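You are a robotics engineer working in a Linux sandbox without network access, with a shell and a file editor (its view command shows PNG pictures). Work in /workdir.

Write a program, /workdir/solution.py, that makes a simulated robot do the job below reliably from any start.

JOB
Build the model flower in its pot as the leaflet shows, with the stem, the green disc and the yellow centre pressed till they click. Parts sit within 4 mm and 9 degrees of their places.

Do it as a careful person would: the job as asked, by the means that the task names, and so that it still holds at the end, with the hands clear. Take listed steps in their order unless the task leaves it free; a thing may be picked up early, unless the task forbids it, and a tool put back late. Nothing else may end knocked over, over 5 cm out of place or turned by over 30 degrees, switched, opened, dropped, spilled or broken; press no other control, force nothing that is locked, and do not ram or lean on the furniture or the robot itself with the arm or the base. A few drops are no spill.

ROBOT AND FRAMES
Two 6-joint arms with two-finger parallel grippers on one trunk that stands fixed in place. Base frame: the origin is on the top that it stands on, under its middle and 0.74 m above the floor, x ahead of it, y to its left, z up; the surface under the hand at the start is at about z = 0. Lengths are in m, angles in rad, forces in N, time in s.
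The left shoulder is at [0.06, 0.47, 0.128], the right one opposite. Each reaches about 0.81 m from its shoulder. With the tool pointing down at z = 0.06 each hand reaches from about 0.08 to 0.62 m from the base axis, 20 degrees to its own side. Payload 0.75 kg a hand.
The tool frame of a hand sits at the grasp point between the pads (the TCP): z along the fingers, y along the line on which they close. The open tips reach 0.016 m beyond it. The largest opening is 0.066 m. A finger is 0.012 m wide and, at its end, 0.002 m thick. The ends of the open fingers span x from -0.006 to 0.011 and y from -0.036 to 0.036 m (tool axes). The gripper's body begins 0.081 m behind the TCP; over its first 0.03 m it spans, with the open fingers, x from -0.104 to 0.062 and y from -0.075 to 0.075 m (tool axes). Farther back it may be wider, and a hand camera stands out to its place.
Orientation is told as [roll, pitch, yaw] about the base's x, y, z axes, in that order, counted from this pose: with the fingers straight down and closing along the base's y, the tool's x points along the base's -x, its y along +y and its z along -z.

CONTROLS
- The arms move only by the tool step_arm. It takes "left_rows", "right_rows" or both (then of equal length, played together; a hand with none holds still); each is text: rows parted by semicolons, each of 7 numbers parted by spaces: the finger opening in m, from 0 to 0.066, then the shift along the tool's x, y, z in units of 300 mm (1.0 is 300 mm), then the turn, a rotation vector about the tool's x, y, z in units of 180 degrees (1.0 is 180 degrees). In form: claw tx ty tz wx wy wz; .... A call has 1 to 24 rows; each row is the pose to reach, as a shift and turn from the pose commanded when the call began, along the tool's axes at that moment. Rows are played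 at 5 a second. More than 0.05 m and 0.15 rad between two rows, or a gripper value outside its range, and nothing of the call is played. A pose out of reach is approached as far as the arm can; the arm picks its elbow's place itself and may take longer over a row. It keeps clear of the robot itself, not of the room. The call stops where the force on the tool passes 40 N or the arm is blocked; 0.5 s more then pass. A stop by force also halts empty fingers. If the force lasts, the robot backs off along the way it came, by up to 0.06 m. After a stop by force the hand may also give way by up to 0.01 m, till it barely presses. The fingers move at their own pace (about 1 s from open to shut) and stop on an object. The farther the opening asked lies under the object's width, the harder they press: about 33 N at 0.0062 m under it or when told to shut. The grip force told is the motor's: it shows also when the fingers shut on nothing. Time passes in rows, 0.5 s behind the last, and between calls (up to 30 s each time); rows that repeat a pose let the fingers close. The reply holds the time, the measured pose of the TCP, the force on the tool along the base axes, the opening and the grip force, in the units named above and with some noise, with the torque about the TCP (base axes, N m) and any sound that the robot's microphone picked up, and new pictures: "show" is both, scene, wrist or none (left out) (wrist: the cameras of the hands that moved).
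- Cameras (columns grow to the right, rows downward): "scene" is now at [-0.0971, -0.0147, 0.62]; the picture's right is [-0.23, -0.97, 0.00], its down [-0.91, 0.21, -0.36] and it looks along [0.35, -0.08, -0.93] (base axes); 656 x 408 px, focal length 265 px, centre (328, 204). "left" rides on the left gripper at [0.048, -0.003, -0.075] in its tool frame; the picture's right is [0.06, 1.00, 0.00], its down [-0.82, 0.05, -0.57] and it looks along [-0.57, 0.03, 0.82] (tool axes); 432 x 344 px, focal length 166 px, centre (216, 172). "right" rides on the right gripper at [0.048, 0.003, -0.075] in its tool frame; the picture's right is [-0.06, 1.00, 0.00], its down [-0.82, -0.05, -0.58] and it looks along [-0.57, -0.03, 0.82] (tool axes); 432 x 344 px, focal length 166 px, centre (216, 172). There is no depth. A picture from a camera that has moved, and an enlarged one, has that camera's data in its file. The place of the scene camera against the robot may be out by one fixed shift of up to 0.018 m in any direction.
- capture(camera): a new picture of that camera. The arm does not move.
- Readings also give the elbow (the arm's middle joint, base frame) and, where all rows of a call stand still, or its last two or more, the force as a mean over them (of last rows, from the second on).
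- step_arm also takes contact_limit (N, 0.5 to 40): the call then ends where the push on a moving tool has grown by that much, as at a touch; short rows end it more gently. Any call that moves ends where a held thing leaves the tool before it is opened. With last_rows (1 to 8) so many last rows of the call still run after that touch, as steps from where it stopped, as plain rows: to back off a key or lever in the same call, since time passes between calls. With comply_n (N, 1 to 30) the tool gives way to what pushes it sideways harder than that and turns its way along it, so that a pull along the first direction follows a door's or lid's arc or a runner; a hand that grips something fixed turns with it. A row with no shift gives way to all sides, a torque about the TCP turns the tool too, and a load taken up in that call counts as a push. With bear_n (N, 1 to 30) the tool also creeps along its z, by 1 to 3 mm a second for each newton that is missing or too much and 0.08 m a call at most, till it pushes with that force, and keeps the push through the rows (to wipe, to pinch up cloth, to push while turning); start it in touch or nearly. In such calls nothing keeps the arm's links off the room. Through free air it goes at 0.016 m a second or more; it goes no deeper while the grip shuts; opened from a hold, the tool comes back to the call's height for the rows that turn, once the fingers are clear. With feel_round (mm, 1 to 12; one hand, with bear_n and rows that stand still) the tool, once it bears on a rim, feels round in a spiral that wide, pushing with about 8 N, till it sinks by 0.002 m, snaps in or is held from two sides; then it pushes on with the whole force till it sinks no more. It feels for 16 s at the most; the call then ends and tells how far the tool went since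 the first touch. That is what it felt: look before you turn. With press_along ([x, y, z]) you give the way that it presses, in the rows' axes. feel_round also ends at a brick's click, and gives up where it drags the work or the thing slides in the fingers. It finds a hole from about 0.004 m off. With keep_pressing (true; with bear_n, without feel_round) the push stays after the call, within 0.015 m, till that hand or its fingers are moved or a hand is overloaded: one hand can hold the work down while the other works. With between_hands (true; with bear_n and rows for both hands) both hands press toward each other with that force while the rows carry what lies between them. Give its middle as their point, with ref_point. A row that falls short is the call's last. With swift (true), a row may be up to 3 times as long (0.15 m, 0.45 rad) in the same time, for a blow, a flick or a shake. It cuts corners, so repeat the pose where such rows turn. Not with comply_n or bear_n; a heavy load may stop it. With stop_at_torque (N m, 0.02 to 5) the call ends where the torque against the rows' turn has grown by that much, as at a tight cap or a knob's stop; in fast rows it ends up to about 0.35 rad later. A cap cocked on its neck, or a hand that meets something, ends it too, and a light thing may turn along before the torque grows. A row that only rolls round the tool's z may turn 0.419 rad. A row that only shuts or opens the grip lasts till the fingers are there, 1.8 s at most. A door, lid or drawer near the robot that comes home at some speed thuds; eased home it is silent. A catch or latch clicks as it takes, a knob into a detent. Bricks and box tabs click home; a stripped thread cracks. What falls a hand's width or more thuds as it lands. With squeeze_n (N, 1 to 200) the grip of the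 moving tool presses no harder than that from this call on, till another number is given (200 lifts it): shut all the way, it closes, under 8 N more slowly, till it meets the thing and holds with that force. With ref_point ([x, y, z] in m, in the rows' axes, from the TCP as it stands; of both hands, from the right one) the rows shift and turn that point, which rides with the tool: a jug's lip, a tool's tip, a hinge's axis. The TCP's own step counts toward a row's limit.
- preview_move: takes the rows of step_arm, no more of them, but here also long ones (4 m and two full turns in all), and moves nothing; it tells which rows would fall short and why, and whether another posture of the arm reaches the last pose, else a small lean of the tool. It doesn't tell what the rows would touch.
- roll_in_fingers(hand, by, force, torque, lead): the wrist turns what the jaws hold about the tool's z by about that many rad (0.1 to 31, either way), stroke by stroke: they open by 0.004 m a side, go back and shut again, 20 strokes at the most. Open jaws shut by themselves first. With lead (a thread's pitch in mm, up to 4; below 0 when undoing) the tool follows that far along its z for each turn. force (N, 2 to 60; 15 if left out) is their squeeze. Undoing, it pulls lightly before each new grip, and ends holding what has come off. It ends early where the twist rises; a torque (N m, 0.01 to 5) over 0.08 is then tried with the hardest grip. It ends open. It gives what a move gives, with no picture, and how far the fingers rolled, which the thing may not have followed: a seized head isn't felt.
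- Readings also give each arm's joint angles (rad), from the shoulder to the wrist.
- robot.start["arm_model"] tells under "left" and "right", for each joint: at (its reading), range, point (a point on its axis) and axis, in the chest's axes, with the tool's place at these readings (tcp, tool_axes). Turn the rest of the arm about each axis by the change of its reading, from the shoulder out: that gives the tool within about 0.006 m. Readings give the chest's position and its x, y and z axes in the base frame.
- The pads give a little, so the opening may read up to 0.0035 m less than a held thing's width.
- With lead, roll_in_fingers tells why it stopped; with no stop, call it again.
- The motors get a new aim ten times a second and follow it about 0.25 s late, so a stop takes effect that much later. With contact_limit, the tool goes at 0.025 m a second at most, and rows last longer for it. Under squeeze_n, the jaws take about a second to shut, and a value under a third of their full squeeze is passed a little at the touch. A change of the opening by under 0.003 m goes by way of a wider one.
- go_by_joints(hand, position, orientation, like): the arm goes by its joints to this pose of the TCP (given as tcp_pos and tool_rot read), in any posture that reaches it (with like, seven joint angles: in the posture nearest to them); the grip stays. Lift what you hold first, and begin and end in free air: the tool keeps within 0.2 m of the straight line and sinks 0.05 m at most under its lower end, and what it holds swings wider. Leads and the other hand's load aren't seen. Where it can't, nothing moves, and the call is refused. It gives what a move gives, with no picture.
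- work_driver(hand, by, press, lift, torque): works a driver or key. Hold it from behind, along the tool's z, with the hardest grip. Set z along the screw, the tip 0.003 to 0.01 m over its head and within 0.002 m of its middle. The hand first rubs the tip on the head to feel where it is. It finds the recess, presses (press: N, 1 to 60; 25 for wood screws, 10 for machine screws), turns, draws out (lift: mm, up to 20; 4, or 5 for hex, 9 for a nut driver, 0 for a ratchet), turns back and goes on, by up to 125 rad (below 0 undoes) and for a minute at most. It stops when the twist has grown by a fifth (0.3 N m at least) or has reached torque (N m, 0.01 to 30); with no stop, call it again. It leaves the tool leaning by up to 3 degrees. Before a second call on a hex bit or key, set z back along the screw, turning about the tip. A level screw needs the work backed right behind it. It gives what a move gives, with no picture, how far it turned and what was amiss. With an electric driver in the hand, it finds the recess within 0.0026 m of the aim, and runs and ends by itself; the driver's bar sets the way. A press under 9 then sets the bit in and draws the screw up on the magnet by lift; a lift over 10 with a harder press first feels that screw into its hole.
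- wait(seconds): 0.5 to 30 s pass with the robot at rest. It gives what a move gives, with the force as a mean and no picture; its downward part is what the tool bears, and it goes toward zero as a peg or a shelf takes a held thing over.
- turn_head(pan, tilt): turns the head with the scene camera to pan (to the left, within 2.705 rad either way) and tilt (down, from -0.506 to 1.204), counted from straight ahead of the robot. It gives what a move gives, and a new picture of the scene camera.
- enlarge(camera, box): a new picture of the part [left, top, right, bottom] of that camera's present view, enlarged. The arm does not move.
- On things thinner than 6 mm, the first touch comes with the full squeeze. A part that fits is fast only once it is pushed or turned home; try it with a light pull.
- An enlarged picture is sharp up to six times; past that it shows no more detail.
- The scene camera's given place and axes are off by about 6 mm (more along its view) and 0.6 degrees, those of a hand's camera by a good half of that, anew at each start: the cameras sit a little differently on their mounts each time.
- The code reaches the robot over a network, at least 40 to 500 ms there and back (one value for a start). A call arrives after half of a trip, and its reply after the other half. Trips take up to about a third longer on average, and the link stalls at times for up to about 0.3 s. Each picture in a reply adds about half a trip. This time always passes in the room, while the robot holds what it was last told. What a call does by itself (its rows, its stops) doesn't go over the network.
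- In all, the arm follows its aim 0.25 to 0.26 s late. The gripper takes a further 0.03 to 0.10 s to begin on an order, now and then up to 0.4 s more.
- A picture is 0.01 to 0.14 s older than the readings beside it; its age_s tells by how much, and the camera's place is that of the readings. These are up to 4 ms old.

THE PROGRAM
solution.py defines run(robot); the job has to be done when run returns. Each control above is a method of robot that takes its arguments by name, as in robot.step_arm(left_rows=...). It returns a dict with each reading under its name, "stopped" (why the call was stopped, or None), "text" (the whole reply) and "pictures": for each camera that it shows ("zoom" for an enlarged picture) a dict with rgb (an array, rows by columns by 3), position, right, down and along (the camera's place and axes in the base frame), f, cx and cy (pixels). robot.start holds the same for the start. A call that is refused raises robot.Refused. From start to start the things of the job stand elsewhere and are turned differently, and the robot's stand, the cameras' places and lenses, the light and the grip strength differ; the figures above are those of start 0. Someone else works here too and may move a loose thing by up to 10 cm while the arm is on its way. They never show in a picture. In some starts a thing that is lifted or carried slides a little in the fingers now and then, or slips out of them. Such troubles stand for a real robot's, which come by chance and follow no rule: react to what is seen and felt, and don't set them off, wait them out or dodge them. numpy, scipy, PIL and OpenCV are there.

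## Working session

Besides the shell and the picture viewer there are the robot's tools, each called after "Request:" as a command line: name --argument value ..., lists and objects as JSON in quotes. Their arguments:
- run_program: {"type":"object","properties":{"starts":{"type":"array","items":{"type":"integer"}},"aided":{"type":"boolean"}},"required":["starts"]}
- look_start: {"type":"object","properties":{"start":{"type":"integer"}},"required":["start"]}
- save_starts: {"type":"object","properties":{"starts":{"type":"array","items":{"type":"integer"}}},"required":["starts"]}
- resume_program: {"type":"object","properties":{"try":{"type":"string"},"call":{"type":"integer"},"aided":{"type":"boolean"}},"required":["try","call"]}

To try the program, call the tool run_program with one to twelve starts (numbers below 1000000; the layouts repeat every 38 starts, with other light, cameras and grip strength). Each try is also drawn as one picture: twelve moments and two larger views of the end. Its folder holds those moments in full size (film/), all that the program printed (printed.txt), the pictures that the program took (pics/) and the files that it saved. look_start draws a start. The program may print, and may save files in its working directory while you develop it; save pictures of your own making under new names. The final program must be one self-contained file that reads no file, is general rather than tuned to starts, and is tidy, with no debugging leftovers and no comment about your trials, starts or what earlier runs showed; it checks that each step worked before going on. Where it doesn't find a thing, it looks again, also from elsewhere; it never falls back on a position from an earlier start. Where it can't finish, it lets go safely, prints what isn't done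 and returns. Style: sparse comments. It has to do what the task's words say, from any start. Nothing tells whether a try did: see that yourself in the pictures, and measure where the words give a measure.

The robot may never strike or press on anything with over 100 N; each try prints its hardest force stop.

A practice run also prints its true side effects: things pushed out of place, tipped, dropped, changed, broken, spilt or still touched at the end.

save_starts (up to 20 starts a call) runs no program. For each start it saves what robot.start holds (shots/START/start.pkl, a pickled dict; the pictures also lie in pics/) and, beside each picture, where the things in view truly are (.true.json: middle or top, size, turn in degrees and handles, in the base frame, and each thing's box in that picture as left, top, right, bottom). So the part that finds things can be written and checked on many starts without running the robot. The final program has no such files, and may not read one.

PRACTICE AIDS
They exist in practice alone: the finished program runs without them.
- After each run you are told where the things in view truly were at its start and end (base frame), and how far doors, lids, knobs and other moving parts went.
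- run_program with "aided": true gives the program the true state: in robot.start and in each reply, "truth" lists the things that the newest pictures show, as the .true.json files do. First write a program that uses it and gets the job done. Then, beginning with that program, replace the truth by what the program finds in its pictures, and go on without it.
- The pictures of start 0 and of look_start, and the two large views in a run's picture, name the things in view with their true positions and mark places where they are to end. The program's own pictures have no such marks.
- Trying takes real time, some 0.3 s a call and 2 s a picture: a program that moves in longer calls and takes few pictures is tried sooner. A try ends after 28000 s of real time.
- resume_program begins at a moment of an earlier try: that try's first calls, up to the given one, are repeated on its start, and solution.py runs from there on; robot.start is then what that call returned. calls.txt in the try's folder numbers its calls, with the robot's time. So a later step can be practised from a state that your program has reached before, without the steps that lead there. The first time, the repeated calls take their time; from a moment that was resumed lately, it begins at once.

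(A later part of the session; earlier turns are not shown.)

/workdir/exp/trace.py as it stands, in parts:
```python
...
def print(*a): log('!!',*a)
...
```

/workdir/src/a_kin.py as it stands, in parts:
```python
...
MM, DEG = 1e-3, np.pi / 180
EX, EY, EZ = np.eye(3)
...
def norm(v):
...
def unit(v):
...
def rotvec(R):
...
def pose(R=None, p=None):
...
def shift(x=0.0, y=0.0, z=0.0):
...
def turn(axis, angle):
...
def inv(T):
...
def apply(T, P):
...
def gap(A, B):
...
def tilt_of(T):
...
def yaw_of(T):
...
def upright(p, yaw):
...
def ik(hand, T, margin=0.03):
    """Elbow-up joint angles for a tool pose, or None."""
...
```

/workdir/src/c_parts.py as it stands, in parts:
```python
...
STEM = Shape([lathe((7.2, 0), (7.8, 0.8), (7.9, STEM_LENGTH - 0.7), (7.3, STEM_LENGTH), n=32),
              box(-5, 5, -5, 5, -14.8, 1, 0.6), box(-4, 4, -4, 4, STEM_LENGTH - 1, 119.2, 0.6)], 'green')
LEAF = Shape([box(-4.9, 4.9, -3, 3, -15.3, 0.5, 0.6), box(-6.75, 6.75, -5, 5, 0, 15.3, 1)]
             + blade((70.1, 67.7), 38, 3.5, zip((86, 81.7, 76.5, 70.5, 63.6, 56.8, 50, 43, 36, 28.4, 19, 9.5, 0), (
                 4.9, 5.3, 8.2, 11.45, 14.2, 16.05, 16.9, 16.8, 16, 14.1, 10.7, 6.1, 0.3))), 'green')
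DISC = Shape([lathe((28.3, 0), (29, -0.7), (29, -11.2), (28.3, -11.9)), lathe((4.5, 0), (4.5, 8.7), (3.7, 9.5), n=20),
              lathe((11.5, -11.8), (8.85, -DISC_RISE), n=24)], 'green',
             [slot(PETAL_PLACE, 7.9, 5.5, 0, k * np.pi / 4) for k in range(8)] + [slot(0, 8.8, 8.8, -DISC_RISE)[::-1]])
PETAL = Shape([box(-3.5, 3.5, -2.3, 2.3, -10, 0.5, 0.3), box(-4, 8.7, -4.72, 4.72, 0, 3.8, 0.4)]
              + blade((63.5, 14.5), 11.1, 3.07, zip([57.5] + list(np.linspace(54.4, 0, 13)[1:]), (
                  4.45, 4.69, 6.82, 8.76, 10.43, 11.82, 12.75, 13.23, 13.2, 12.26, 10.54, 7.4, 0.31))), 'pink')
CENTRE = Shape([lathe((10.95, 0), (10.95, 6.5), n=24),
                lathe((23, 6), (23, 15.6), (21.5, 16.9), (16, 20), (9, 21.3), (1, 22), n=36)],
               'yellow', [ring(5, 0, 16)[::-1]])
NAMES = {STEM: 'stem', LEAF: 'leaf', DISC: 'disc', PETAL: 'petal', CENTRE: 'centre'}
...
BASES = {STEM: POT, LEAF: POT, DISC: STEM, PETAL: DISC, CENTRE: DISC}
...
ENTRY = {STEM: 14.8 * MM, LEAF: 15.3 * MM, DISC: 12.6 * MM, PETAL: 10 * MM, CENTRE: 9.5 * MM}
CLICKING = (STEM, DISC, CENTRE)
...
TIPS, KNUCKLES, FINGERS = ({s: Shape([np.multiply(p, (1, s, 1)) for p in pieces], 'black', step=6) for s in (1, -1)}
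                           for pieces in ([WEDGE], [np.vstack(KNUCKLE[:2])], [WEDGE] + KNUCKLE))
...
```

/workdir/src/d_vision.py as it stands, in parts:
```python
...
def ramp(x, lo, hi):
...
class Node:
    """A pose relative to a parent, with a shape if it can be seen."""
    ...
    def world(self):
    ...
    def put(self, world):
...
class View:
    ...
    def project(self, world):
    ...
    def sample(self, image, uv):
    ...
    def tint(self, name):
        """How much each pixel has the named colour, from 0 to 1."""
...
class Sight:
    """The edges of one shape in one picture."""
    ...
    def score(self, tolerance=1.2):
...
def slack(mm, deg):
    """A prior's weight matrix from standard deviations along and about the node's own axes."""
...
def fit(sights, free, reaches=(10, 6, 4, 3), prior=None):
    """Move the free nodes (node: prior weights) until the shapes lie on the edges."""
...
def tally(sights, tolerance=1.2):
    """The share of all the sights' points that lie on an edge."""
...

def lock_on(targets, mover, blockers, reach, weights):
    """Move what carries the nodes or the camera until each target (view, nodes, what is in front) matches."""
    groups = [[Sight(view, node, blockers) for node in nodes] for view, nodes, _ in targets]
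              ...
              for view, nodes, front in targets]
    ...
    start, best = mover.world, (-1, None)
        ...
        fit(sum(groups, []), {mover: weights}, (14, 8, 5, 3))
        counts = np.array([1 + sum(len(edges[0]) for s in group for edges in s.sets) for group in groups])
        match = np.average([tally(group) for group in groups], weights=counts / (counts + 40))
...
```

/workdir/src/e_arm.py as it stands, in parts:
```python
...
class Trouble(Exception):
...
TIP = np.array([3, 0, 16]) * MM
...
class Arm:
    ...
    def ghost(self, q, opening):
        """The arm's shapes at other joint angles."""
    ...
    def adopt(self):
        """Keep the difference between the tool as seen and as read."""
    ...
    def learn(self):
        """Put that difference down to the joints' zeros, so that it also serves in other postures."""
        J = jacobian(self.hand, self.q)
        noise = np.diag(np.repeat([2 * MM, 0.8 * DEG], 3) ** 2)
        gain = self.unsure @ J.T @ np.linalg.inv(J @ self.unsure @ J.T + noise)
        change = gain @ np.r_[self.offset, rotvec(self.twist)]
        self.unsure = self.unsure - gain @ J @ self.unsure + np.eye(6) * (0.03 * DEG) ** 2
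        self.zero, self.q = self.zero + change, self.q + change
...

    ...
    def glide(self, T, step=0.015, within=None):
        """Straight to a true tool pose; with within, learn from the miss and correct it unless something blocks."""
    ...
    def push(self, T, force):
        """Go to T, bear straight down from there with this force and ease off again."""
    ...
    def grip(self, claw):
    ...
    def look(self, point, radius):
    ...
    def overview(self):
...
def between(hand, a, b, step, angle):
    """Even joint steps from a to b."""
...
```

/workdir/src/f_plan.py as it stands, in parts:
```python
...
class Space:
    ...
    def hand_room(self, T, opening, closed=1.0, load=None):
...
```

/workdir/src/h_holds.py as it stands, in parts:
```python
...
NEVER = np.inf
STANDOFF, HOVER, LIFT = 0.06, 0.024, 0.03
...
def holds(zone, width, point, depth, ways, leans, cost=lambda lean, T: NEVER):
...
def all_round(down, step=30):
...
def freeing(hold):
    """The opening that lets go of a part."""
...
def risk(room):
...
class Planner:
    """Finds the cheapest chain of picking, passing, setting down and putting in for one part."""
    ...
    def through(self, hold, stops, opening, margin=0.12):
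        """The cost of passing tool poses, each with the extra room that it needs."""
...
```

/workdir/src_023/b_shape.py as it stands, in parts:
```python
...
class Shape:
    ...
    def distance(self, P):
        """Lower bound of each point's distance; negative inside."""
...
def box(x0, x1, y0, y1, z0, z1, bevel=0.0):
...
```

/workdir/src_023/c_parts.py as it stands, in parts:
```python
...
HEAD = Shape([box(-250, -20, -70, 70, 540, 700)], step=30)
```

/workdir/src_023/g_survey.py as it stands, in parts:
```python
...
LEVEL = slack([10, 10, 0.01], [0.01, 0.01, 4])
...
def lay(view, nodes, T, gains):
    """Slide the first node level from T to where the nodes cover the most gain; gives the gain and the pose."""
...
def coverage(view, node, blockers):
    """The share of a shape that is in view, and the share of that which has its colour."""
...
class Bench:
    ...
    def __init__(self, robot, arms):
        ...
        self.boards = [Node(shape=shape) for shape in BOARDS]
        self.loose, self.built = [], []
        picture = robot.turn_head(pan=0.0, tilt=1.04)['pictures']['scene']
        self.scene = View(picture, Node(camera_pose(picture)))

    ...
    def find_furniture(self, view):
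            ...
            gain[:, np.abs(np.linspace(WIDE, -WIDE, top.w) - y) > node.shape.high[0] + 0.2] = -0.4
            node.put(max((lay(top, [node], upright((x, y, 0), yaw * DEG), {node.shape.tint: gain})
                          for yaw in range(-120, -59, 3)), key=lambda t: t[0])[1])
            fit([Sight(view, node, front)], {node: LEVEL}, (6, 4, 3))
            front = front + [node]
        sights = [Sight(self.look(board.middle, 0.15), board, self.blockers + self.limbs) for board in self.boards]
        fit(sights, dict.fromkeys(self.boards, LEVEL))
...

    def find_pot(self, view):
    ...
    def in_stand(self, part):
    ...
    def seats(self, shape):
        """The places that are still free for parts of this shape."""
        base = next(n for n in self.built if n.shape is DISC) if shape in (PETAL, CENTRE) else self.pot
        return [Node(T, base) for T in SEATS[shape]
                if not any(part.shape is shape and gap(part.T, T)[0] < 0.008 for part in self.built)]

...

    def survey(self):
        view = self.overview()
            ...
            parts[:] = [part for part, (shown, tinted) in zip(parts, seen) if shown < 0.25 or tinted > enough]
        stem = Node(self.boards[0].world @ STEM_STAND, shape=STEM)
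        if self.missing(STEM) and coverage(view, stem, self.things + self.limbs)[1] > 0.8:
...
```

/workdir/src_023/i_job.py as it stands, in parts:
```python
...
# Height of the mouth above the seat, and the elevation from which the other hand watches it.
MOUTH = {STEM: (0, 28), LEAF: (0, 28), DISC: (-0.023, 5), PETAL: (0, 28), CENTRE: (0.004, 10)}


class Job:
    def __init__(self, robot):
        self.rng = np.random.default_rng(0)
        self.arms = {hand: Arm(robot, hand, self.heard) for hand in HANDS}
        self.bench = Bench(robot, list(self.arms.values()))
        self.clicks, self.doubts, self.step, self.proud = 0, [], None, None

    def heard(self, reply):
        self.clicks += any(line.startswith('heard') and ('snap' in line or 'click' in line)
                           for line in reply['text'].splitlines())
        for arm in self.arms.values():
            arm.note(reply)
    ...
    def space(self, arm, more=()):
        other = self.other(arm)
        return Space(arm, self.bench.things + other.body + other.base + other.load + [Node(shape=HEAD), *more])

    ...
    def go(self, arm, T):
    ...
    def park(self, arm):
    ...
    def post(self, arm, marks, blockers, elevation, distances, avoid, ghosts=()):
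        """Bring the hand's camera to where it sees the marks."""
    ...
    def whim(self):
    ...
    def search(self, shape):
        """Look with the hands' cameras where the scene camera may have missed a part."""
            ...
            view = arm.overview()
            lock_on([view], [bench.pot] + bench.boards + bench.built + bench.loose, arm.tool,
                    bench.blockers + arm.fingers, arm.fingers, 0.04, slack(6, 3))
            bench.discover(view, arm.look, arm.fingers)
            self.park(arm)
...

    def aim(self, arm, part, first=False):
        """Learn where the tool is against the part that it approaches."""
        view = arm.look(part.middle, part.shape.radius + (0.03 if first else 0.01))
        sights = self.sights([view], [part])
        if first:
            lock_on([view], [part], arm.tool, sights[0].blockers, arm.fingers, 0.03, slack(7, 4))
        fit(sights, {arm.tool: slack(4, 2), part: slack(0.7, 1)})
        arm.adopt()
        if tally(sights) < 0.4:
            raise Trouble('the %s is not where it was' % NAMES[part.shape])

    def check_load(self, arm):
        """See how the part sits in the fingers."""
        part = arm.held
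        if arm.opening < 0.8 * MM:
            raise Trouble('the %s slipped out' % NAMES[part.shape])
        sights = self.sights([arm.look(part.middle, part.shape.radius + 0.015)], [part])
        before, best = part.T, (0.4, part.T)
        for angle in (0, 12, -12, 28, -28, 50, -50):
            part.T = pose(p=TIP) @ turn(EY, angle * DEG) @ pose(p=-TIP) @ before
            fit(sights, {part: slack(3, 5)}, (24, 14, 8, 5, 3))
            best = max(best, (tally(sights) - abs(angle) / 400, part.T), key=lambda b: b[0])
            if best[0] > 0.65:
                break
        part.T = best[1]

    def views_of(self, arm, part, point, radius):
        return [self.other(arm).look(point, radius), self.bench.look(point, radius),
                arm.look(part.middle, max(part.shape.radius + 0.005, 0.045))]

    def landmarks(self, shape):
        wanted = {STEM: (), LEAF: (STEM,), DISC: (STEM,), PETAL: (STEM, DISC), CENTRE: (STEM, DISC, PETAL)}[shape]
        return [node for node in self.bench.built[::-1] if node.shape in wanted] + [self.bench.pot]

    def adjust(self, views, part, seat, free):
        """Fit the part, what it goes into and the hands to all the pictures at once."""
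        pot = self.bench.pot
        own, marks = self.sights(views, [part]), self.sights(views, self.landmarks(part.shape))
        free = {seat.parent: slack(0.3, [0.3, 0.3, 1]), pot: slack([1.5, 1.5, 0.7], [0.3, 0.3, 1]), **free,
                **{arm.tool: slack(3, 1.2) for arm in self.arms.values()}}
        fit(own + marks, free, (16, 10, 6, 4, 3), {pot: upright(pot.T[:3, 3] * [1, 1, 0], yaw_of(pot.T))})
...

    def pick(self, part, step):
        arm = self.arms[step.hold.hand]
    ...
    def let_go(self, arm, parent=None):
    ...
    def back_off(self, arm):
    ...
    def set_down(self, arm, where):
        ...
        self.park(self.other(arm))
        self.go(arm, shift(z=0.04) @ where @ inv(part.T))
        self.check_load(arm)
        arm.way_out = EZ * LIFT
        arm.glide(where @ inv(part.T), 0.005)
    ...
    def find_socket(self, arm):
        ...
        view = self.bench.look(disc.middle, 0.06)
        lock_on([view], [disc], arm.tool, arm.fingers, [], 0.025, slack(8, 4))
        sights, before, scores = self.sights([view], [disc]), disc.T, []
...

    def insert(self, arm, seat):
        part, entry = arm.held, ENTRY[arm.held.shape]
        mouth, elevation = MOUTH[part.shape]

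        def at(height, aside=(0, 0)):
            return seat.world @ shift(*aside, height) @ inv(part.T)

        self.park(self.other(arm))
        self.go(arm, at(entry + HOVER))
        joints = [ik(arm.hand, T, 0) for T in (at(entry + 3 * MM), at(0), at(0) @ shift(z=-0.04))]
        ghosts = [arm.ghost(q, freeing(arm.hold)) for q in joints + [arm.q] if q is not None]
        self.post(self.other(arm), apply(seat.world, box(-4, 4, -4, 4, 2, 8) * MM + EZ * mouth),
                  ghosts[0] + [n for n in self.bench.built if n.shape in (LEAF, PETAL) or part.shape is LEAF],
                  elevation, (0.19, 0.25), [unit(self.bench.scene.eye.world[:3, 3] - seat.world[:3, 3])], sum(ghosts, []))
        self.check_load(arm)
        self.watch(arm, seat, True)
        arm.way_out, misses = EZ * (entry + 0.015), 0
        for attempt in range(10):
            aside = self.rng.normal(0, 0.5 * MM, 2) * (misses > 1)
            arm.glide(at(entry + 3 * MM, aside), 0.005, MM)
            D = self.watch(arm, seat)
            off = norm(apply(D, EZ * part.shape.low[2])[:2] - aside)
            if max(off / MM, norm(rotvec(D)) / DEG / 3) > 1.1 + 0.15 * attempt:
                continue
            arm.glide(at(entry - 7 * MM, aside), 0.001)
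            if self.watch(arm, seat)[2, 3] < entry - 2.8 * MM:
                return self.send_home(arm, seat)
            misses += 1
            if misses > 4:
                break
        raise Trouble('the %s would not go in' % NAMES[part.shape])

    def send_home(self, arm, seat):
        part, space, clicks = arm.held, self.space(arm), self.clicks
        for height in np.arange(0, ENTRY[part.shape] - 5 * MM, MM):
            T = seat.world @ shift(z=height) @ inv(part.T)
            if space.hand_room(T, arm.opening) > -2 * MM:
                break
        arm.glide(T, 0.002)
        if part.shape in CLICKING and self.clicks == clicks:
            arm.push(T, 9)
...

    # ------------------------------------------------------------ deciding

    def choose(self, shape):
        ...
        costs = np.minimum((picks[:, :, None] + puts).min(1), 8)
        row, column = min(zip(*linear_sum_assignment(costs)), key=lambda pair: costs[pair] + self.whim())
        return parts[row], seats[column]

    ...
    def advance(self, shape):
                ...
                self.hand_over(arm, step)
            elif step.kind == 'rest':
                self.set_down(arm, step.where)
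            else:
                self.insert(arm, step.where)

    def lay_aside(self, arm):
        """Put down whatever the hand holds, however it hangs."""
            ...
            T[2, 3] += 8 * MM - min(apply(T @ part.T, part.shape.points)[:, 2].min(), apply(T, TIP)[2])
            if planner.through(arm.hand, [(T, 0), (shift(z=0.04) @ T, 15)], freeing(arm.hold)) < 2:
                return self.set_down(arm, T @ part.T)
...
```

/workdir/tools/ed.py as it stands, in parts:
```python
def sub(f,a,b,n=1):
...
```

```bash
cd /workdir; cat exp/trace.py tmp/t3.py tools/fake.py tools/lg.py tools/ed.py mk.sh
```

```text
import pickle, time, re, traceback
np.set_printoptions(precision=3,suppress=True,linewidth=170)
LOG=[];KEEP=[];_n=[0];NOW=[0];LAST=[[]];TR=[None]
def log(*a): LOG.append('%5.0f '%NOW[0]+' '.join(map(str,a)))
def ps(T): return '%s %s'%((T[:3,3]*1e3).round(1),Rotation.from_matrix(T[:3,:3]).as_euler('xyz',degrees=True).round(1))
def draw(view,sights,text=''):
    im=np.clip(view.rgb,0,255).astype('u1')
    for si in sights:
        if si.view is not view: continue
        for (P,n,e,c),m in zip(si.sets,si.matches()):
            uv=view.pixels(apply(view.seen(si.node),P))
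            for a,b in zip(np.clip(uv,-9,3000),m):
                cv2.circle(im,tuple(np.round(a*16).astype(int).tolist()),9,(0,60,255) if b>0.5 else (255,0,0),-1,cv2.LINE_AA,4)
    cv2.putText(im,text,(3,14),0,0.45,(0,0,0),3);cv2.putText(im,text,(3,14),0,0.45,(255,255,0),1)
    return im
def dump(text,S=None):
    S=S or LAST[0];_n[0]+=1;A=[];sc=[]
    for s in S: s.measure(3)
    for v in {id(s.view):s.view for s in S}.values():
        own=[s for s in S if s.view is v];t='%.2f'%own[0].score()+('/%.2f'%tally(own[1:]) if own[1:] else '');sc.append(t)
        im=draw(v,S,'%d %s %s'%(_n[0],text,t));im=im[max(im.shape[0]-344,0)//2:,max(im.shape[1]-432,0)//2:][:344,:432];A.append(np.pad(im,((0,344-im.shape[0]),(0,432-im.shape[1]),(0,0))))
    if A: cv2.imwrite('o%03d.jpg'%_n[0],np.hstack(A)[...,::-1],[1,85])
    return '#%d %s %s'%(_n[0],text,' '.join(sc))
_fit=fit
def fit(sights,*a,**k): LAST[0]=sights;return _fit(sights,*a,**k)
def after(cls,name,f,pre=None):
    g=getattr(cls,name)
    def w(*a,**k):
        r=None
        if pre: log(pre(*a))
        try: r=g(*a,**k);return r
        finally:
            if f:
                try: log(f(r,*a))
                except Exception: log(traceback.format_exc()[-300:])
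    setattr(cls,name,w)
def er(a): return 'e%s%s'%((a.offset*1e3).round().astype(int),(rotvec(a.twist)/DEG).round().astype(int))
def hs(h): return '%s:%s/%.0f:%.0f%s'%(h.hand[0],h.zone,h.width*1e3,np.arctan2(-h.T[0,2],-h.T[2,2])/DEG if h.zone in('root','blade') else np.arccos(-h.T[2,2])/DEG,'+' if h.T[1,1]>0 else '-')
_heard=Job.heard
def heard(s,r):
    NOW[0]=r['t'];_heard(s,r)
    ex=[l for l in r['text'].split('\n') if not re.match(r'(t:|stops so far|left_|right_|chest|head |truth|left joints|right joints)',l)]
    if ex: log('   >>',' | '.join(ex)[:200])
Job.heard=heard
HOLD=[None]
def _pt(j,a,p,h,o): HOLD[0]=h;return 'take %s %s open %.0f'%(NAMES[p.shape],hs(h),o*1e3)
after(Job,'take',lambda r,j,a,*_:'  gripped %.1f'%(a.opening*1e3),_pt)
after(Job,'aim',lambda r,j,a,p,*_:'  %s %s %s'%(dump('aim'),ps(inv(p.world@HOLD[0].T)@a.tool.T),er(a)))
after(Job,'check_load',lambda r,j,a:'  %s %s op %.1f'%(dump('load'),ps(inv(a.hold.T)@inv(a.held.T)),a.opening*1e3))
after(Job,'watch',lambda r,j,a,s,*_:'  %s %s tip%s %s %s'%(dump('watch'),ps(inv(s.world)@a.held.world),(apply(inv(s.world)@a.held.world,EZ*a.held.shape.low[2])[:2]*1e3).round(1),er(a),er(j.other(a))))
after(Job,'sits',lambda r,j,a,p,s:'  %s %s %s'%(dump('sits'),ps(inv(s.world)@p.world),r))
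after(Job,'find_socket',lambda r,j,a:dump('socket'))
after(Job,'press',None,lambda j,p,a:'PRESS '+NAMES[p.shape])
after(Job,'search',None,lambda j,s:'SEARCH '+NAMES[s])
after(Job,'lay_aside',None,lambda j,a:'ASIDE')
after(Bench,'pin_down',lambda r,b,p,s:'%s %s %s %.2f'%(dump('pin'),NAMES[p.shape],ps(p.world),r))
after(Planner,'plan',lambda r,p,*_:'plan '+(' '.join(s.kind+' '+hs(s.hold) for s in r) if r else 'NONE'))
_ov=Bench.overview
def overview(b): b.last=_ov(b);return b.last
Bench.overview=overview
def _sv(r,b):
    S=[Sight(b.last,n,b.blockers+b.limbs) for n in b.things if n.shape.tint];_n[0]+=1
    for s in S: s.measure(3)
    cv2.imwrite('o%03d.jpg'%_n[0],draw(b.last,S)[...,::-1],[1,88])
    KEEP.append((_n[0],[(k,ALLS.index(n.shape),n.world) for k,L in (('f',[b.pot,b.leaflet]+b.boards),('b',b.built),('l',b.loose)) for n in L]))
    return '#%d survey built %d loose %d missing %s pot %s'%(_n[0],len(b.built),len(b.loose),[b.missing(s) for s in COUNTS],ps(b.pot.T))
ALLS=[POT,LEAFLET,*BOARDS,*COUNTS]
after(Bench,'survey',_sv)
_print=print
def print(*a): log('!!',*a)
_run=run
def run(robot):
    t=time.time()
    try: _run(robot)
    except Exception: log('CRASH',traceback.format_exc()[-900:])
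    log('real %.0f cpu %.0f'%(time.time()-t,time.process_time()))
    r=robot.capture(camera='scene')
    if 'truth' in r: log('truth',[(o['name'][6:10],o['centre'],o['yaw'],o['tilt']) for o in r['truth'] if 'yaw' in o and o['centre'][2]>.03])
    open('log.txt','w').write('\n'.join(LOG)+'\n');pickle.dump(KEEP,open('keep.pkl','wb'))
    _print([l for l in LOG if '!!' in l or 'CRASH' in l][-1][:300])
exec(open('tools/lib.py').read());exec(open('tools/fake.py').read())
class FA:
    link_poses=Arm.link_poses
    def __init__(s,h): s.hand=h;s.base=[Node(pose(p=shoulder(h)*[1,1,0]),shape=sh) for sh in (PLATE,TURRET)];s.load=[];s.body=[]
def world(st):
    b=Bench.__new__(Bench);b.arms=[FA(h) for h in HANDS];N=[n for n in map(from_truth,ALLT[st]) if n];b.mast=Node(shape=MAST)
    b.pot=[n for n in N if n.shape is POT][0];b.leaflet=([n for n in N if n.shape is LEAFLET]+[Node(upright((.58,0,0),-np.pi/2),shape=LEAFLET)])[0]
    b.boards=[n for n in N if n.shape in BOARDS];b.loose=[n for n in N if n.shape in COUNTS];b.built=[]
    for n in b.loose:
        t=tilt_of(n.world)/DEG;m=n.middle;R=None;y=np.arctan2(-n.T[0,1],n.T[1,1])
        if t>120: R=RESTS[n.shape][1]
        elif n.shape is PETAL and t>40: R=turn(EX,t*DEG)@turn(EY,.2)
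        elif n.shape is LEAF and t>70: R=RESTS[LEAF][2]
        if R is not None: n.T=turn(EZ,y)@R;n.T[:3,3]=m-n.T[:3,:3]@n.shape.middle
        if n.shape is not STEM: b.settle(n,Node(pose(p=m+EZ)))
    return b
rng=np.random.default_rng(0)
def choose(b,shape):
    parts=[p for p in b.loose if p.shape is shape];seats=b.seats(shape)
    if COUNTS[shape]==1: return parts[0],dict.fromkeys(seats,0)
    H=[h for h in HOLDS[shape] if h.cost<NEVER];P=[Planner(b,p,{},[],rng) for p in parts]
    picks=np.array([[pl.pick(h,pl.part.world)[0] for h in H] for pl in P]);puts=np.array([[P[0].insertion(h,s.world) for s in seats] for h in H])
    C=np.minimum((picks[:,:,None]+puts).min(1),8);r,c=linear_sum_assignment(C);k=np.argmin(C[r,c])
    return parts[r[k]],{s:2.0*(i!=c[k]) for i,s in enumerate(seats)}
for st in map(int,sys.argv[1:]):
    b=world(st);out=[];t0=time.time()
    for sh in COUNTS:
        while any(p.shape is sh for p in b.loose):
            p,seats=choose(b,sh);pl=Planner(b,p,seats,[],rng)
            try:
                S=pl.plan();seat=S[-1].where
                out.append(NAMES[sh][0].upper()+':'+S[0].hold.hand[0]+''.join({'rest':'_','pass':'^'}[s.kind]+s.hold.hand[0] for s in S[1:-1])+('!' if S[-1].hold.zone=='blade' else '')+'%.0f/%.0f'%(pl.pick(S[0].hold,p.world)[0],pl.insertion(S[-1].hold,seat.world)))
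            except Trouble: out.append(NAMES[sh].upper()+'-FAIL');seat=list(seats)[0]
            b.loose.remove(p);p.parent=seat.parent;p.T=seat.T@(turn(EY,.1)@shift(z=.001) if sh is PETAL else np.eye(4));b.built.append(p)
    print(st,'t%.0f'%(time.time()-t0),' '.join(out),flush=True)
ALLT=pickle.load(open('/workdir/tmp/allt.pkl','rb'))
def from_truth(o):
    if 'yaw' not in o: return
    n=o['name'];c=np.array(o['centre']);R=rot(EZ*o['yaw']*DEG)@rot(EY*o['tilt']*DEG)
    for k,sh in (('pot',POT),('petal',PETAL),('leaflet',LEAFLET),('leaf',LEAF),('stem parts',BOARDS[0]),('blossom parts',BOARDS[1]),('stem',STEM),('disc',DISC),('centre',CENTRE)):
        if k in n: return Node(pose(R,c-R@sh.middle),shape=sh)
class Fake:
    def __init__(s,st,run='022'):
        s.K=pickle.load(open(f'/workdir/runs/{run}_start{st}/keep.pkl','rb'));s.wide=s.K[0][1];s.truth=s.K[0][2]['truth'];s.q=s.K[0][2]['q']
        T=[k[1]['rgb'] for k in s.K[1:17]];s.mos=np.vstack([np.hstack(T[4*i:4*i+4]) for i in range(4)]);s.n=0
    def capture(s,camera): return {'pictures':{camera:s.wide}}
    def enlarge(s,camera,box):
        l,t,r,b=box;k=min(656/(r-l),408/(b-t));w,h=round((r-l)*k),round((b-t)*k);s.n+=1
        M=np.array([[4/k,0,4*l+2/k-.5],[0,4/k,4*t+2/k-.5]])
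        src=s.mos if k>2.5 else cv2.GaussianBlur(s.mos,(0,0),1.4/k)
        im=cv2.warpAffine(src,M,(w,h),flags=cv2.INTER_LINEAR|cv2.WARP_INVERSE_MAP)
        return {'pictures':{'zoom':{**s.wide,'rgb':im,'f':s.wide['f']*k,'cx':(s.wide['cx']-l)*k,'cy':(s.wide['cy']-t)*k}}}
import sys,re
# condensed log: lg.py run start [t0 t1]
f='runs/%s_start%s/log.txt'%(sys.argv[1],sys.argv[2]);t0,t1=(list(map(float,sys.argv[3:5]))+[1e9])[:2] if len(sys.argv)>3 else (0,1e9)
out=[];aim=None
def nums(s): return [[float(x) for x in g.split()] for g in re.findall(r'\[([-\d\. e]+)\]',s)]
def v(a,d=1): return ','.join(('%.*f'%(d,x)).replace('-0.0','0').replace('0.0','0') if abs(x)<.05 else '%.*f'%(d,x) for x in a)
for l in open(f):
    m=re.match(r'\s*(\d+) +(.*)',l)
    if not m: out.append('\n'+l.rstrip());continue
    t,s=int(m[1]),re.sub(' +',' ',m[2]);w=s.split()
    if not t0<=t<=t1: continue
    k=w[1] if w[0][0]=='#' else w[0]
    if k=='aim': n=nums(s);aim='aim%s(%s)%s'%(w[0],v(n[0]),w[2][1:]);continue
    if aim: out.append(aim);aim=None
    if k=='survey': out.append('\n%d %s b%s l%s pot(%s;%.0f)'%(t,w[0],w[3],w[5],v(nums(s)[-2][:2],0),nums(s)[-1][2]))
    elif k=='pin': n=nums(s);out.append('pin%s %s(%s;%s)%s'%(w[0],re.search('[a-z]{4,}',s)[0],v(n[0],0),v(n[1],0),w[-1][1:]))
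    elif k=='plan': out.append('<'+' '.join(w[1:]).replace('insert','ins').replace('root/','r').replace('blade/','b')+'>')
    elif k=='take': pass
    elif k=='gripped': out.append('g'+w[1])
    elif k=='load':
        n=nums(s)
        if max(map(abs,n[0]))>2.5 or max(map(abs,n[1]))>6 or float(w[2])<.6: out.append('load%s(%s;%s)%s'%(w[0],v(n[0],0),v(n[1],0),w[2][1:]))
    elif k=='watch':
        n=nums(s);sc=[float(x) for x in re.findall(r'\b[01]\.\d\d\b',s.split('[')[0])]
        out.append('w%s(%s,%.1f)%s'%(w[0],v(n[2]),n[0][2],'?' if min(sc)<.3 else ''))
    elif k=='sits': n=nums(s);out.append('sits%s(%s;%s)%s'%(w[0],v(n[0]),v(n[1],0),w[-1][0]))
    elif k=='>>':
        m=re.search(r'(\w+) hand\).* at (\d+) N',s)
        out.append('STOP%s%s'%(m[1][0],m[2]) if m else 'BODY' if "robot's body" in s else s[3:90])
    elif k=='truth': pass
    else: out.append(s.replace('Setback: ','')[:110])
print(' '.join(out))
def sub(f,a,b,n=1):
    s=open(f).read();assert s.count(a)>=1,(f,a);open(f,'w').write(s.replace(a,b) if n==0 else s.replace(a,b,n))
def between(f,a,b,new):
    s=open(f).read();i=s.index(a);j=s.index(b,i) if b else len(s);open(f,'w').write(s[:i]+new+s[j:])
cat src/*.py exp/trace.py > solution.py && python -c "import solution"
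```

```bash
cd /workdir; cat > tmp/s1.py <<'E'
import re,glob,sys,numpy as np,collections
D=collections.defaultdict(list);L=collections.defaultdict(list)
for f in sorted(glob.glob('runs/%s_start*/log.txt'%sys.argv[1])):
    cur=None
    for l in open(f):
        m=re.search(r' take (\w+)',l)
        if m: cur=m[1]
        if ' watch ' in l:
            s=[float(x) for x in re.findall(r'\b[01]\.\d\d\b',l.split('[')[0])]
            if len(s)==6: D[cur].append(s)
        if ' load ' in l:
            s=re.findall(r'\b[01]\.\d\d\b',l.split('[')[0])
            if s: L[cur].append(float(s[0]))
np.set_printoptions(precision=2,suppress=True)
for k,v in D.items():
    v=np.array(v);print(k,len(v));print(np.percentile(v,[0,10,50],axis=0));print(' load',np.percentile(L[k],[0,10,50]))
E
python3 tmp/s1.py 023
```

```text
stem 21
[[0.   0.   0.   0.   0.8  0.47]
 [0.   0.   0.   0.   0.83 0.55]
 [0.66 0.88 0.84 0.35 0.89 0.69]]
 load [0.76 0.8  0.86]
leaf 70
[[0.53 0.71 0.58 0.34 0.85 0.4 ]
 [0.65 0.77 0.63 0.44 0.89 0.45]
 [0.76 0.83 0.73 0.5  0.91 0.59]]
 load [0.57 0.72 0.89]
disc 14
[[0.63 0.6  0.88 0.74 0.89 0.72]
 [0.67 0.64 0.91 0.75 0.9  0.76]
 [0.82 0.82 0.97 0.85 0.97 0.79]]
 load [0.92 0.95 0.97]
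petal 148
[[0.4  0.59 0.   0.   0.24 0.  ]
 [0.51 0.7  0.   0.28 0.51 0.09]
 [0.74 0.78 0.54 0.8  0.81 0.75]]
 load [0.46 0.67 0.88]
centre 4
[[0.72 0.6  0.56 0.79 0.9  0.77]
 [0.73 0.6  0.61 0.79 0.91 0.77]
 [0.76 0.6  0.77 0.8  0.94 0.79]]
 load [0.97 0.97 0.97]
```

```bash
cd /workdir; cat > tmp/ed1.py <<'E'
exec(open('tools/ed.py').read())
g='src/g_survey.py'
sub(g,"""        base = next(n for n in self.built if n.shape is DISC) if shape in (PETAL, CENTRE) else self.pot
""","""        base = next(node for node in [self.pot] + self.built if node.shape is BASES[shape])
""")
sub(g,"""            node.put(max((lay(top, [node], upright((x, y, 0), yaw * DEG), {node.shape.tint: gain})
                          for yaw in range(-120, -59, 3)), key=lambda t: t[0])[1])
            fit([Sight(view, node, front)], {node: LEVEL}, (6, 4, 3))
            front = front + [node]
""","""            before, sight, fits = node.T, Sight(view, node, front), []
            found = max((lay(top, [node], upright((x, y, 0), yaw * DEG), {node.shape.tint: gain})
                         for yaw in range(-120, -59, 3)), key=lambda t: t[0])[1]
            for node.T in [found] + [before] * self.furnished:
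                fit([sight], {node: LEVEL}, (6, 4, 3))
                fits.append((sight.score(), node.T))
            node.T = max(fits, key=lambda f: f[0])[1]
            front = front + [node]
        self.furnished = True
""")
sub(g,"        self.loose, self.built = [], []\n","        self.loose, self.built, self.furnished = [], [], False\n")
between(g,"    def survey(self):","        stem = Node(",'''    def lies(self, part, view):
        shown, tinted = coverage(view, part, (self.things if self.in_stand(part) else self.blockers) + self.limbs)
        return shown < 0.25 or tinted > 0.8

    def stands(self, part, view):
        """Whether a built part is still there; a petal that gleams white is known by hiding the disc's green."""
        shown, tinted = coverage(view, part, self.blockers + self.limbs)
        if shown < 0.25 or tinted > 0.5:
            return True
        close = self.look(part.world[:3, 3], 0.05)
        root = close.project(apply(part.world, box(-2, 5, -3, 3, 2, 4) * MM))
        return part.shape is PETAL and close.sample(close.tint('green'), root[None]).mean() < 0.4

    def survey(self):
        view = self.overview()
        self.find_furniture(view)
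        self.find_pot(view)
        self.loose = [part for part in self.loose if self.lies(part, view)]
        gone = [part for part in self.built if not self.stands(part, view)]
        self.built = [part for part in self.built if not any(map(part.follows, gone))]
''')

j='src/i_job.py'
sub(j,"other.body + other.base + other.load + [Node(shape=HEAD), *more])","other.body + other.load + list(more))")
sub(j,"""            lock_on([view], [bench.pot] + bench.boards + bench.built + bench.loose, arm.tool,
                    bench.blockers + arm.fingers, arm.fingers, 0.04, slack(6, 3))
""","""            lock_on([(view, [bench.pot] + bench.boards + bench.built + bench.loose, arm.fingers)], arm.tool,
                    bench.blockers + arm.fingers, 0.04, slack(6, 3))
""")
between(j,"    def aim(self, arm, part, first=False):","    def pick(self, part, step):",'''    def aim(self, arm, part, first=False):
        """Learn where the tool is against the part that it approaches."""
        bench = self.bench
        view = arm.look(part.middle, part.shape.radius + (0.03 if first else 0.01))
        nodes = [part] + [node for node in bench.built + [bench.pot] if part in bench.built and node is not part]
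        sights = self.sights([view], nodes)
        if first:
            lock_on([(view, nodes, arm.fingers)], arm.tool, bench.blockers + bench.limbs, 0.03, slack(7, 4))
        fit(sights, {arm.tool: slack(4, 2), part: slack(0.7, 1)})
        arm.adopt()
        if tally(sights) < 0.4:
            raise Trouble('the %s is not where it was' % NAMES[part.shape])

    def find_load(self, arm):
        """See how the part sits in the fingers; gives the match."""
        part = arm.held
        if arm.opening < 0.8 * MM:
            raise Trouble('the %s slipped out' % NAMES[part.shape])
        sights = self.sights([arm.look(part.middle, part.shape.radius + 0.015)], [part])
        before, best = part.T, (0.35, part.T)
        for axis, angle in [(EY, 0)] + [(axis, s * angle) for axis, angle in SLIPS for s in (1, -1)]:
            part.T = pose(p=TIP) @ turn(axis, angle * DEG) @ pose(p=-TIP) @ before
            fit(sights, {part: slack(3, 5)}, (24, 14, 8, 5, 3))
            best = max(best, (tally(sights) - abs(angle) / 600, part.T), key=lambda b: b[0])
            if best[0] > 0.7:
                break
        part.T = best[1]
        return best[0]

    def check_load(self, arm):
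        name = NAMES[arm.held.shape]
        if self.find_load(arm) < 0.4:
            self.back_off(arm)
            self.lay_aside(arm)
            raise Trouble('the %s sat badly in the fingers' % name)

    def views_of(self, arm, part, point, radius):
        both = norm(part.middle - point) / 2 + max(part.shape.radius, 0.04)
        return [self.other(arm).look(point, radius), self.bench.look(point, radius),
                arm.look((part.middle + point) / 2, both)]

    def adjust(self, views, part, seat, weights):
        """Fit the part, what it goes into and the hands to all the pictures at once; gives whether they agree."""
        pot = self.bench.pot
        landmarks = [node for node in self.bench.built if node.shape is not LEAF and node is not part] + [pot]
        own, marks = self.sights(views, [part]), [self.sights([view], landmarks) for view in views]
        free = {seat.parent: slack([0.3, 0.3, 1], [0.3, 0.3, 1]), pot: slack([1.5, 1.5, 0.7], [0.3, 0.3, 1]),
                part: weights, **{arm.tool: slack(3, 1.2) for arm in self.arms.values()}}
        fit(own + sum(marks, []), free, (16, 10, 6, 4, 3), {pot: upright(pot.T[:3, 3] * [1, 1, 0], yaw_of(pot.T))})
        for arm in self.arms.values():
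            arm.adopt()
        return (tally(own) > 0.4 and max(sight.score() for sight in own[:2]) > 0.4
                and all(tally(group) > 0.3 or edge_count(group) < 40 for group in marks[::2]))

    def watch(self, arm, seat, first=False):
        """Where the held part is against its seat, from the other hand's, the scene and its own camera."""
        part, other, bench = arm.held, self.other(arm), self.bench
        point = seat.world[:3, 3] + EZ * (MOUTH[part.shape][0] + (0.025 if first else 0.01))
        views = self.views_of(arm, part, point, 0.1 if first else 0.06)
        if first:
            blockers, flower = bench.blockers + bench.limbs, bench.built[::-1] + [bench.pot]
            lock_on([(views[0], flower, other.fingers + arm.fingers + [part])], other.tool, blockers, 0.04, slack(10, 3))
            alike = [node for node in bench.built + bench.loose if node.shape.tint == part.shape.tint]
            targets = [(view, [part], arm.fingers + alike) for view in views[:2]]
            lock_on(targets + [(views[2], flower, arm.fingers + [part])], arm.tool, blockers, 0.025, slack(6, 3))
        if not self.adjust(views, part, seat, slack(2, 3)):
            if first:
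                raise Trouble('cannot see the %s over its place' % NAMES[part.shape])
            self.check_load(arm)
            return self.watch(arm, seat, True)
        return inv(seat.world) @ part.world

    def sits(self, arm, part, seat):
        """Whether a part that was let go is down in its seat; raises if it is not even in."""
        part.T = seat.T @ shift(z=1.5 * MM)
        seen = self.adjust(self.views_of(arm, part, part.middle, 0.08), part, seat, slack(3, 5))
        D = inv(seat.world) @ part.world
        if not seen or norm(D[:2, 3]) > 5 * MM or D[2, 3] > ENTRY[part.shape] - 2 * MM:
            if not self.clicked:
                self.bench.built.remove(part)
                raise Trouble('the %s did not stay in' % NAMES[part.shape])
            part.T = seat.T.copy()
        return self.clicked if part.shape in CLICKING else D[2, 3] < 2.2 * MM and tilt_of(D) < 8.5 * DEG

    # ------------------------------------------------------------ handling

    def take(self, arm, part, hold, opening):
        def at(back):
            return part.world @ hold.T @ shift(z=-back)

        def approach(back, step, within=None):
            arm.glide(at(back), step, within)
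            self.aim(arm, part)
            return gap(arm.tool.T, at(back))[0]

        arm.claw = opening
        self.go(arm, at(STANDOFF))
        self.aim(arm, part, True)
        arm.way_out = -0.04 * at(0)[:3, 2]
        if approach(0.02, 0.012, 1.4 * MM) > 2 * MM:
            approach(0.02, 0.012, MM)
        miss = approach(0, 0.005)
        if miss > 4.5 * MM:
            raise Trouble('the %s hand cannot get at the %s' % (arm.hand, NAMES[part.shape]))
        if miss > 1.2 * MM:
            approach(0, 0.005, 0.8 * MM)
        if part in self.bench.loose:
            arm.learn()
        arm.grip(0)
        if not 0.8 * MM < arm.opening < hold.width + 4 * MM:
            arm.grip(opening)
            raise Trouble('the %s hand missed the %s' % (arm.hand, NAMES[part.shape]))
        arm.way_out = None

''')
sub(j,"""        self.go(arm, shift(z=0.04) @ where @ inv(part.T))
        self.check_load(arm)
""","""        self.go(arm, shift(z=0.04) @ where @ inv(part.T))
        self.find_load(arm)
""")
sub(j,"lock_on([view], [disc], arm.tool, arm.fingers, [], 0.025, slack(8, 4))","lock_on([(view, [disc], [])], arm.tool, arm.fingers, 0.025, slack(8, 4))")
between(j,"    def insert(self, arm, seat):","    # ------------------------------------------------------------ deciding",'''    def insert(self, arm, seat):
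        part, entry = arm.held, ENTRY[arm.held.shape]
        mouth, elevation = MOUTH[part.shape]
        self.park(self.other(arm))
        self.go(arm, over(seat, part, entry + HOVER))
        poses = over(seat, part, entry + 3 * MM), over(seat, part, 0), over(seat, part, 0) @ shift(z=-0.04)
        ghosts = [arm.ghost(q, freeing(arm.hold)) for q in [ik(arm.hand, T, 0) for T in poses] + [arm.q] if q is not None]
        avoid = [unit(self.bench.scene.eye.world[:3, 3] - seat.world[:3, 3])]
        if part.shape not in CLICKING:
            avoid.append(0.8 * seat.world[:3, 0])
        self.post(self.other(arm), apply(seat.world, box(-4, 4, -4, 4, 2, 8) * MM + EZ * mouth),
                  ghosts[0] + [n for n in self.bench.built if n.shape in (LEAF, PETAL) or part.shape is LEAF],
                  elevation, (0.19, 0.25), avoid, sum(ghosts, []))
        self.check_load(arm)
        self.watch(arm, seat, True)
        arm.way_out, self.clicked = EZ * (entry + 0.015), False
        self.enter(arm, seat)
        self.send_home(arm, seat)

    def line_up(self, arm, seat):
        part = arm.held
        for _ in range(3):
            arm.glide(over(seat, part, ENTRY[part.shape] + PECK), 0.005, 0.8 * MM)
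            D = self.watch(arm, seat)
            if norm(foot_of(part, seat)) < 1.2 * MM and norm(rotvec(D)) < 3 * DEG:
                break

    def enter(self, arm, seat):
        """Set the part lightly on its hole until it sinks in."""
        part, entry, drift = arm.held, ENTRY[arm.held.shape], np.zeros(2)
        for attempt in range(12):
            spot = self.rng.normal(0, 0.1 * MM * attempt, 2) * (attempt % 3 > 0)
            if attempt:
                arm.glide(over(seat, part, entry + PECK, spot - drift), 0.002)
            if attempt % 3 == 0:
                self.line_up(arm, seat)
            arm.push(over(seat, part, entry - PECK, spot - drift), 5)
            if (inv(seat.world) @ part.world)[2, 3] < entry - PECK and self.watch(arm, seat)[2, 3] < entry - PECK:
                return
            drift += 0.6 * np.clip(foot_of(part, seat) - spot, -1.5 * MM, 1.5 * MM)
        raise Trouble('the %s would not go in' % NAMES[part.shape])

    def send_home(self, arm, seat):
        part, space = arm.held, self.space(arm)
        for each in self.arms.values():
            each.learn()
        for height in np.arange(0, ENTRY[part.shape] - 5 * MM, MM):
            if space.hand_room(over(seat, part, height), arm.opening) > -2 * MM:
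                break
        arm.push(over(seat, part, height), 9 if part.shape in CLICKING and not self.clicked else 2)
        if not self.clicked and self.watch(arm, seat)[2, 3] > ENTRY[part.shape] - 3.5 * MM:
            raise Trouble('the %s sticks' % NAMES[part.shape])
        self.bench.built.append(part)
        self.proud = None if self.clicked else part
        self.let_go(arm, seat.parent)
        if self.sits(arm, part, seat):
            self.proud = None
        for _ in range(2):
            if self.proud:
                self.press(part, [arm])

    def press(self, part, arms):
        """Push a part home with the closed fingertips."""
        top = {STEM: (0, 0, 119.2), LEAF: (-2.5, 0, 15.3), DISC: (0, 0, 9.5), PETAL: (-1, 0, 3.8), CENTRE: (0, 0, 22)}
        planner, options = Planner(self.bench, part, {}, [], self.rng), []
        for hold in holds('top', 0, top[part.shape], 0.5, all_round(-EZ), (5, 20, 35)):
            T = part.world @ hold.T
            if self.arms[hold.hand] in arms:
                own = min(part.shape.distance(apply(hold.T, finger.dots)).min() for finger in FINGERS.values())
                cost = planner.through(hold, [(T, -2)], 0) + planner.through(hold, [(shift(z=0.03) @ T, 3)], 0.04)
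                options.append((cost + risk(own + 2 * MM) + 3 * hold.T[2, 2] + self.whim(), hold))
        cost, hold = min(options, key=lambda option: option[0])
        if cost == NEVER:
            raise Trouble('cannot get at the %s to press it' % NAMES[part.shape])
        arm, self.clicked = self.arms[hold.hand], False
        arm.claw = 0.04
        self.go(arm, shift(z=0.03) @ part.world @ hold.T)
        self.aim(arm, part, True)
        arm.grip(0.001)
        arm.way_out, T = EZ * 0.03, part.world @ hold.T
        for force in (6, 11, 16) if part.shape in CLICKING else (5,):
            if not self.clicked:
                arm.glide(shift(z=4 * MM) @ T, 0.005, MM)
                arm.push(T, force)
        self.back_off(arm)
        if self.clicked or part.shape not in CLICKING:
            self.proud = None

''')
sub(j,"""        self.clicks, self.doubts, self.step, self.proud = 0, [], None, None
""","""        self.clicked, self.doubts, self.step, self.proud = False, [], None, None
""")
sub(j,"""        self.clicks += any(line.startswith('heard') and ('snap' in line or 'click' in line)
                           for line in reply['text'].splitlines())
""","""        self.clicked |= any(line.startswith('heard') and ('snap' in line or 'click' in line)
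                            for line in reply['text'].splitlines())
""")
sub(j,"""CENTRE: (0.004, 10)}

""","""CENTRE: (0.004, 10)}
PECK = 2.5 * MM
SLIPS = (EY, 12), (EY, 28), (EX, 20), (EY, 50), (EX, 45), (EY, 75), (EX, 80)


def over(seat, part, height, aside=(0, 0)):
    \"\"\"The tool pose that holds the part above its seat.\"\"\"
    return seat.world @ shift(*aside, height) @ inv(part.T)


def foot_of(part, seat):
    return apply(inv(seat.world) @ part.world, EZ * part.shape.low[2])[:2]

""")
sub(j,"""            elif step.kind == 'rest':
                self.set_down(arm, step.where)
""","""            elif step.kind == 'rest':
                self.set_down(arm, step.where)
            elif step.kind == 'aside':
                self.lay_aside(arm)
""")
sub(j,"planner.through(arm.hand, [(T, 0), (shift(z=0.04) @ T, 15)], freeing(arm.hold))","planner.through(arm.hold, [(T, 0), (shift(z=0.04) @ T, 15)], freeing(arm.hold))")
sub(j,"""        row, column = min(zip(*linear_sum_assignment(costs)), key=lambda pair: costs[pair] + self.whim())
""","""        # What lies by the pot is harder to get at once the flower spreads over it.
        costs += [[6 * ramp(norm((part.middle - bench.pot.middle)[:2]), 0.1, 0.16)] for part in parts]
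        row, column = min(zip(*linear_sum_assignment(costs)), key=lambda pair: costs[pair] + self.whim())
""")
d='src/d_vision.py'
sub(d,'''def lock_on(''','''def edge_count(sights):
    return sum(len(edges[0]) for sight in sights for edges in sight.sets)


def lock_on(''')
sub(d,"counts = np.array([1 + sum(len(edges[0]) for s in group for edges in s.sets) for group in groups])","counts = np.array([1 + edge_count(group) for group in groups])")
e='src/e_arm.py'
sub(e,"""        noise = np.diag(np.repeat([2 * MM, 0.8 * DEG], 3) ** 2)
        gain = self.unsure @ J.T @ np.linalg.inv(J @ self.unsure @ J.T + noise)
        change = gain @ np.r_[self.offset, rotvec(self.twist)]
""","""        noise, error = np.diag(np.repeat([2 * MM, 0.8 * DEG], 3) ** 2), np.r_[self.offset, rotvec(self.twist)]
        trust = np.linalg.inv(J @ self.unsure @ J.T + noise)
        gain = self.unsure @ J.T @ trust / max(error @ trust @ error / 20, 1)
        change = gain @ error
""")
E
python3 tmp/ed1.py; cat tools/lib.py | head -20; sh mk.sh
```

```text
import glob,pickle,json,sys,time,os
for _f in sorted(glob.glob('/workdir/src/*.py')): exec(compile(open(_f).read(),_f,'exec'))
np.set_printoptions(precision=3,suppress=True,linewidth=170)
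def pics(run):
    L=pickle.load(open(f'/workdir/runs/{run}/log.pkl','rb'))
    return [(l[1],list(l[3]['pictures'].values())[0],l[5],l) for l in L if l[3].get('pictures')]
def loadpic(f):
    p=json.load(open(f[:-4]+'.json')); p['rgb']=cv2.imread(f)[...,::-1].copy(); return p
def save(f,im): cv2.imwrite(f,im[...,::-1])
def draw(view,sights,s=2,text=''):
    im=cv2.resize(np.clip(view.rgb,0,255).astype('u1'),None,fx=s,fy=s,interpolation=cv2.INTER_CUBIC)
    for si in sights:
        if si.view is not view: continue
        for (P,n,e,c),m in zip(si.sets,si.matches()):
            uv=view.pixels(apply(view.seen(si.node),P))
            for a,b in zip(uv,m):
                cv2.circle(im,tuple(np.round(((a+0.5)*s-0.5)*16).astype(int)),int(7*s),(0,60,255) if b>0.5 else (255,0,0),-1,cv2.LINE_AA,4)
    if text:
        cv2.putText(im,text,(3,14),0,0.45,(0,0,0),3);cv2.putText(im,text,(3,14),0,0.45,(255,255,0),1)
    return im
```

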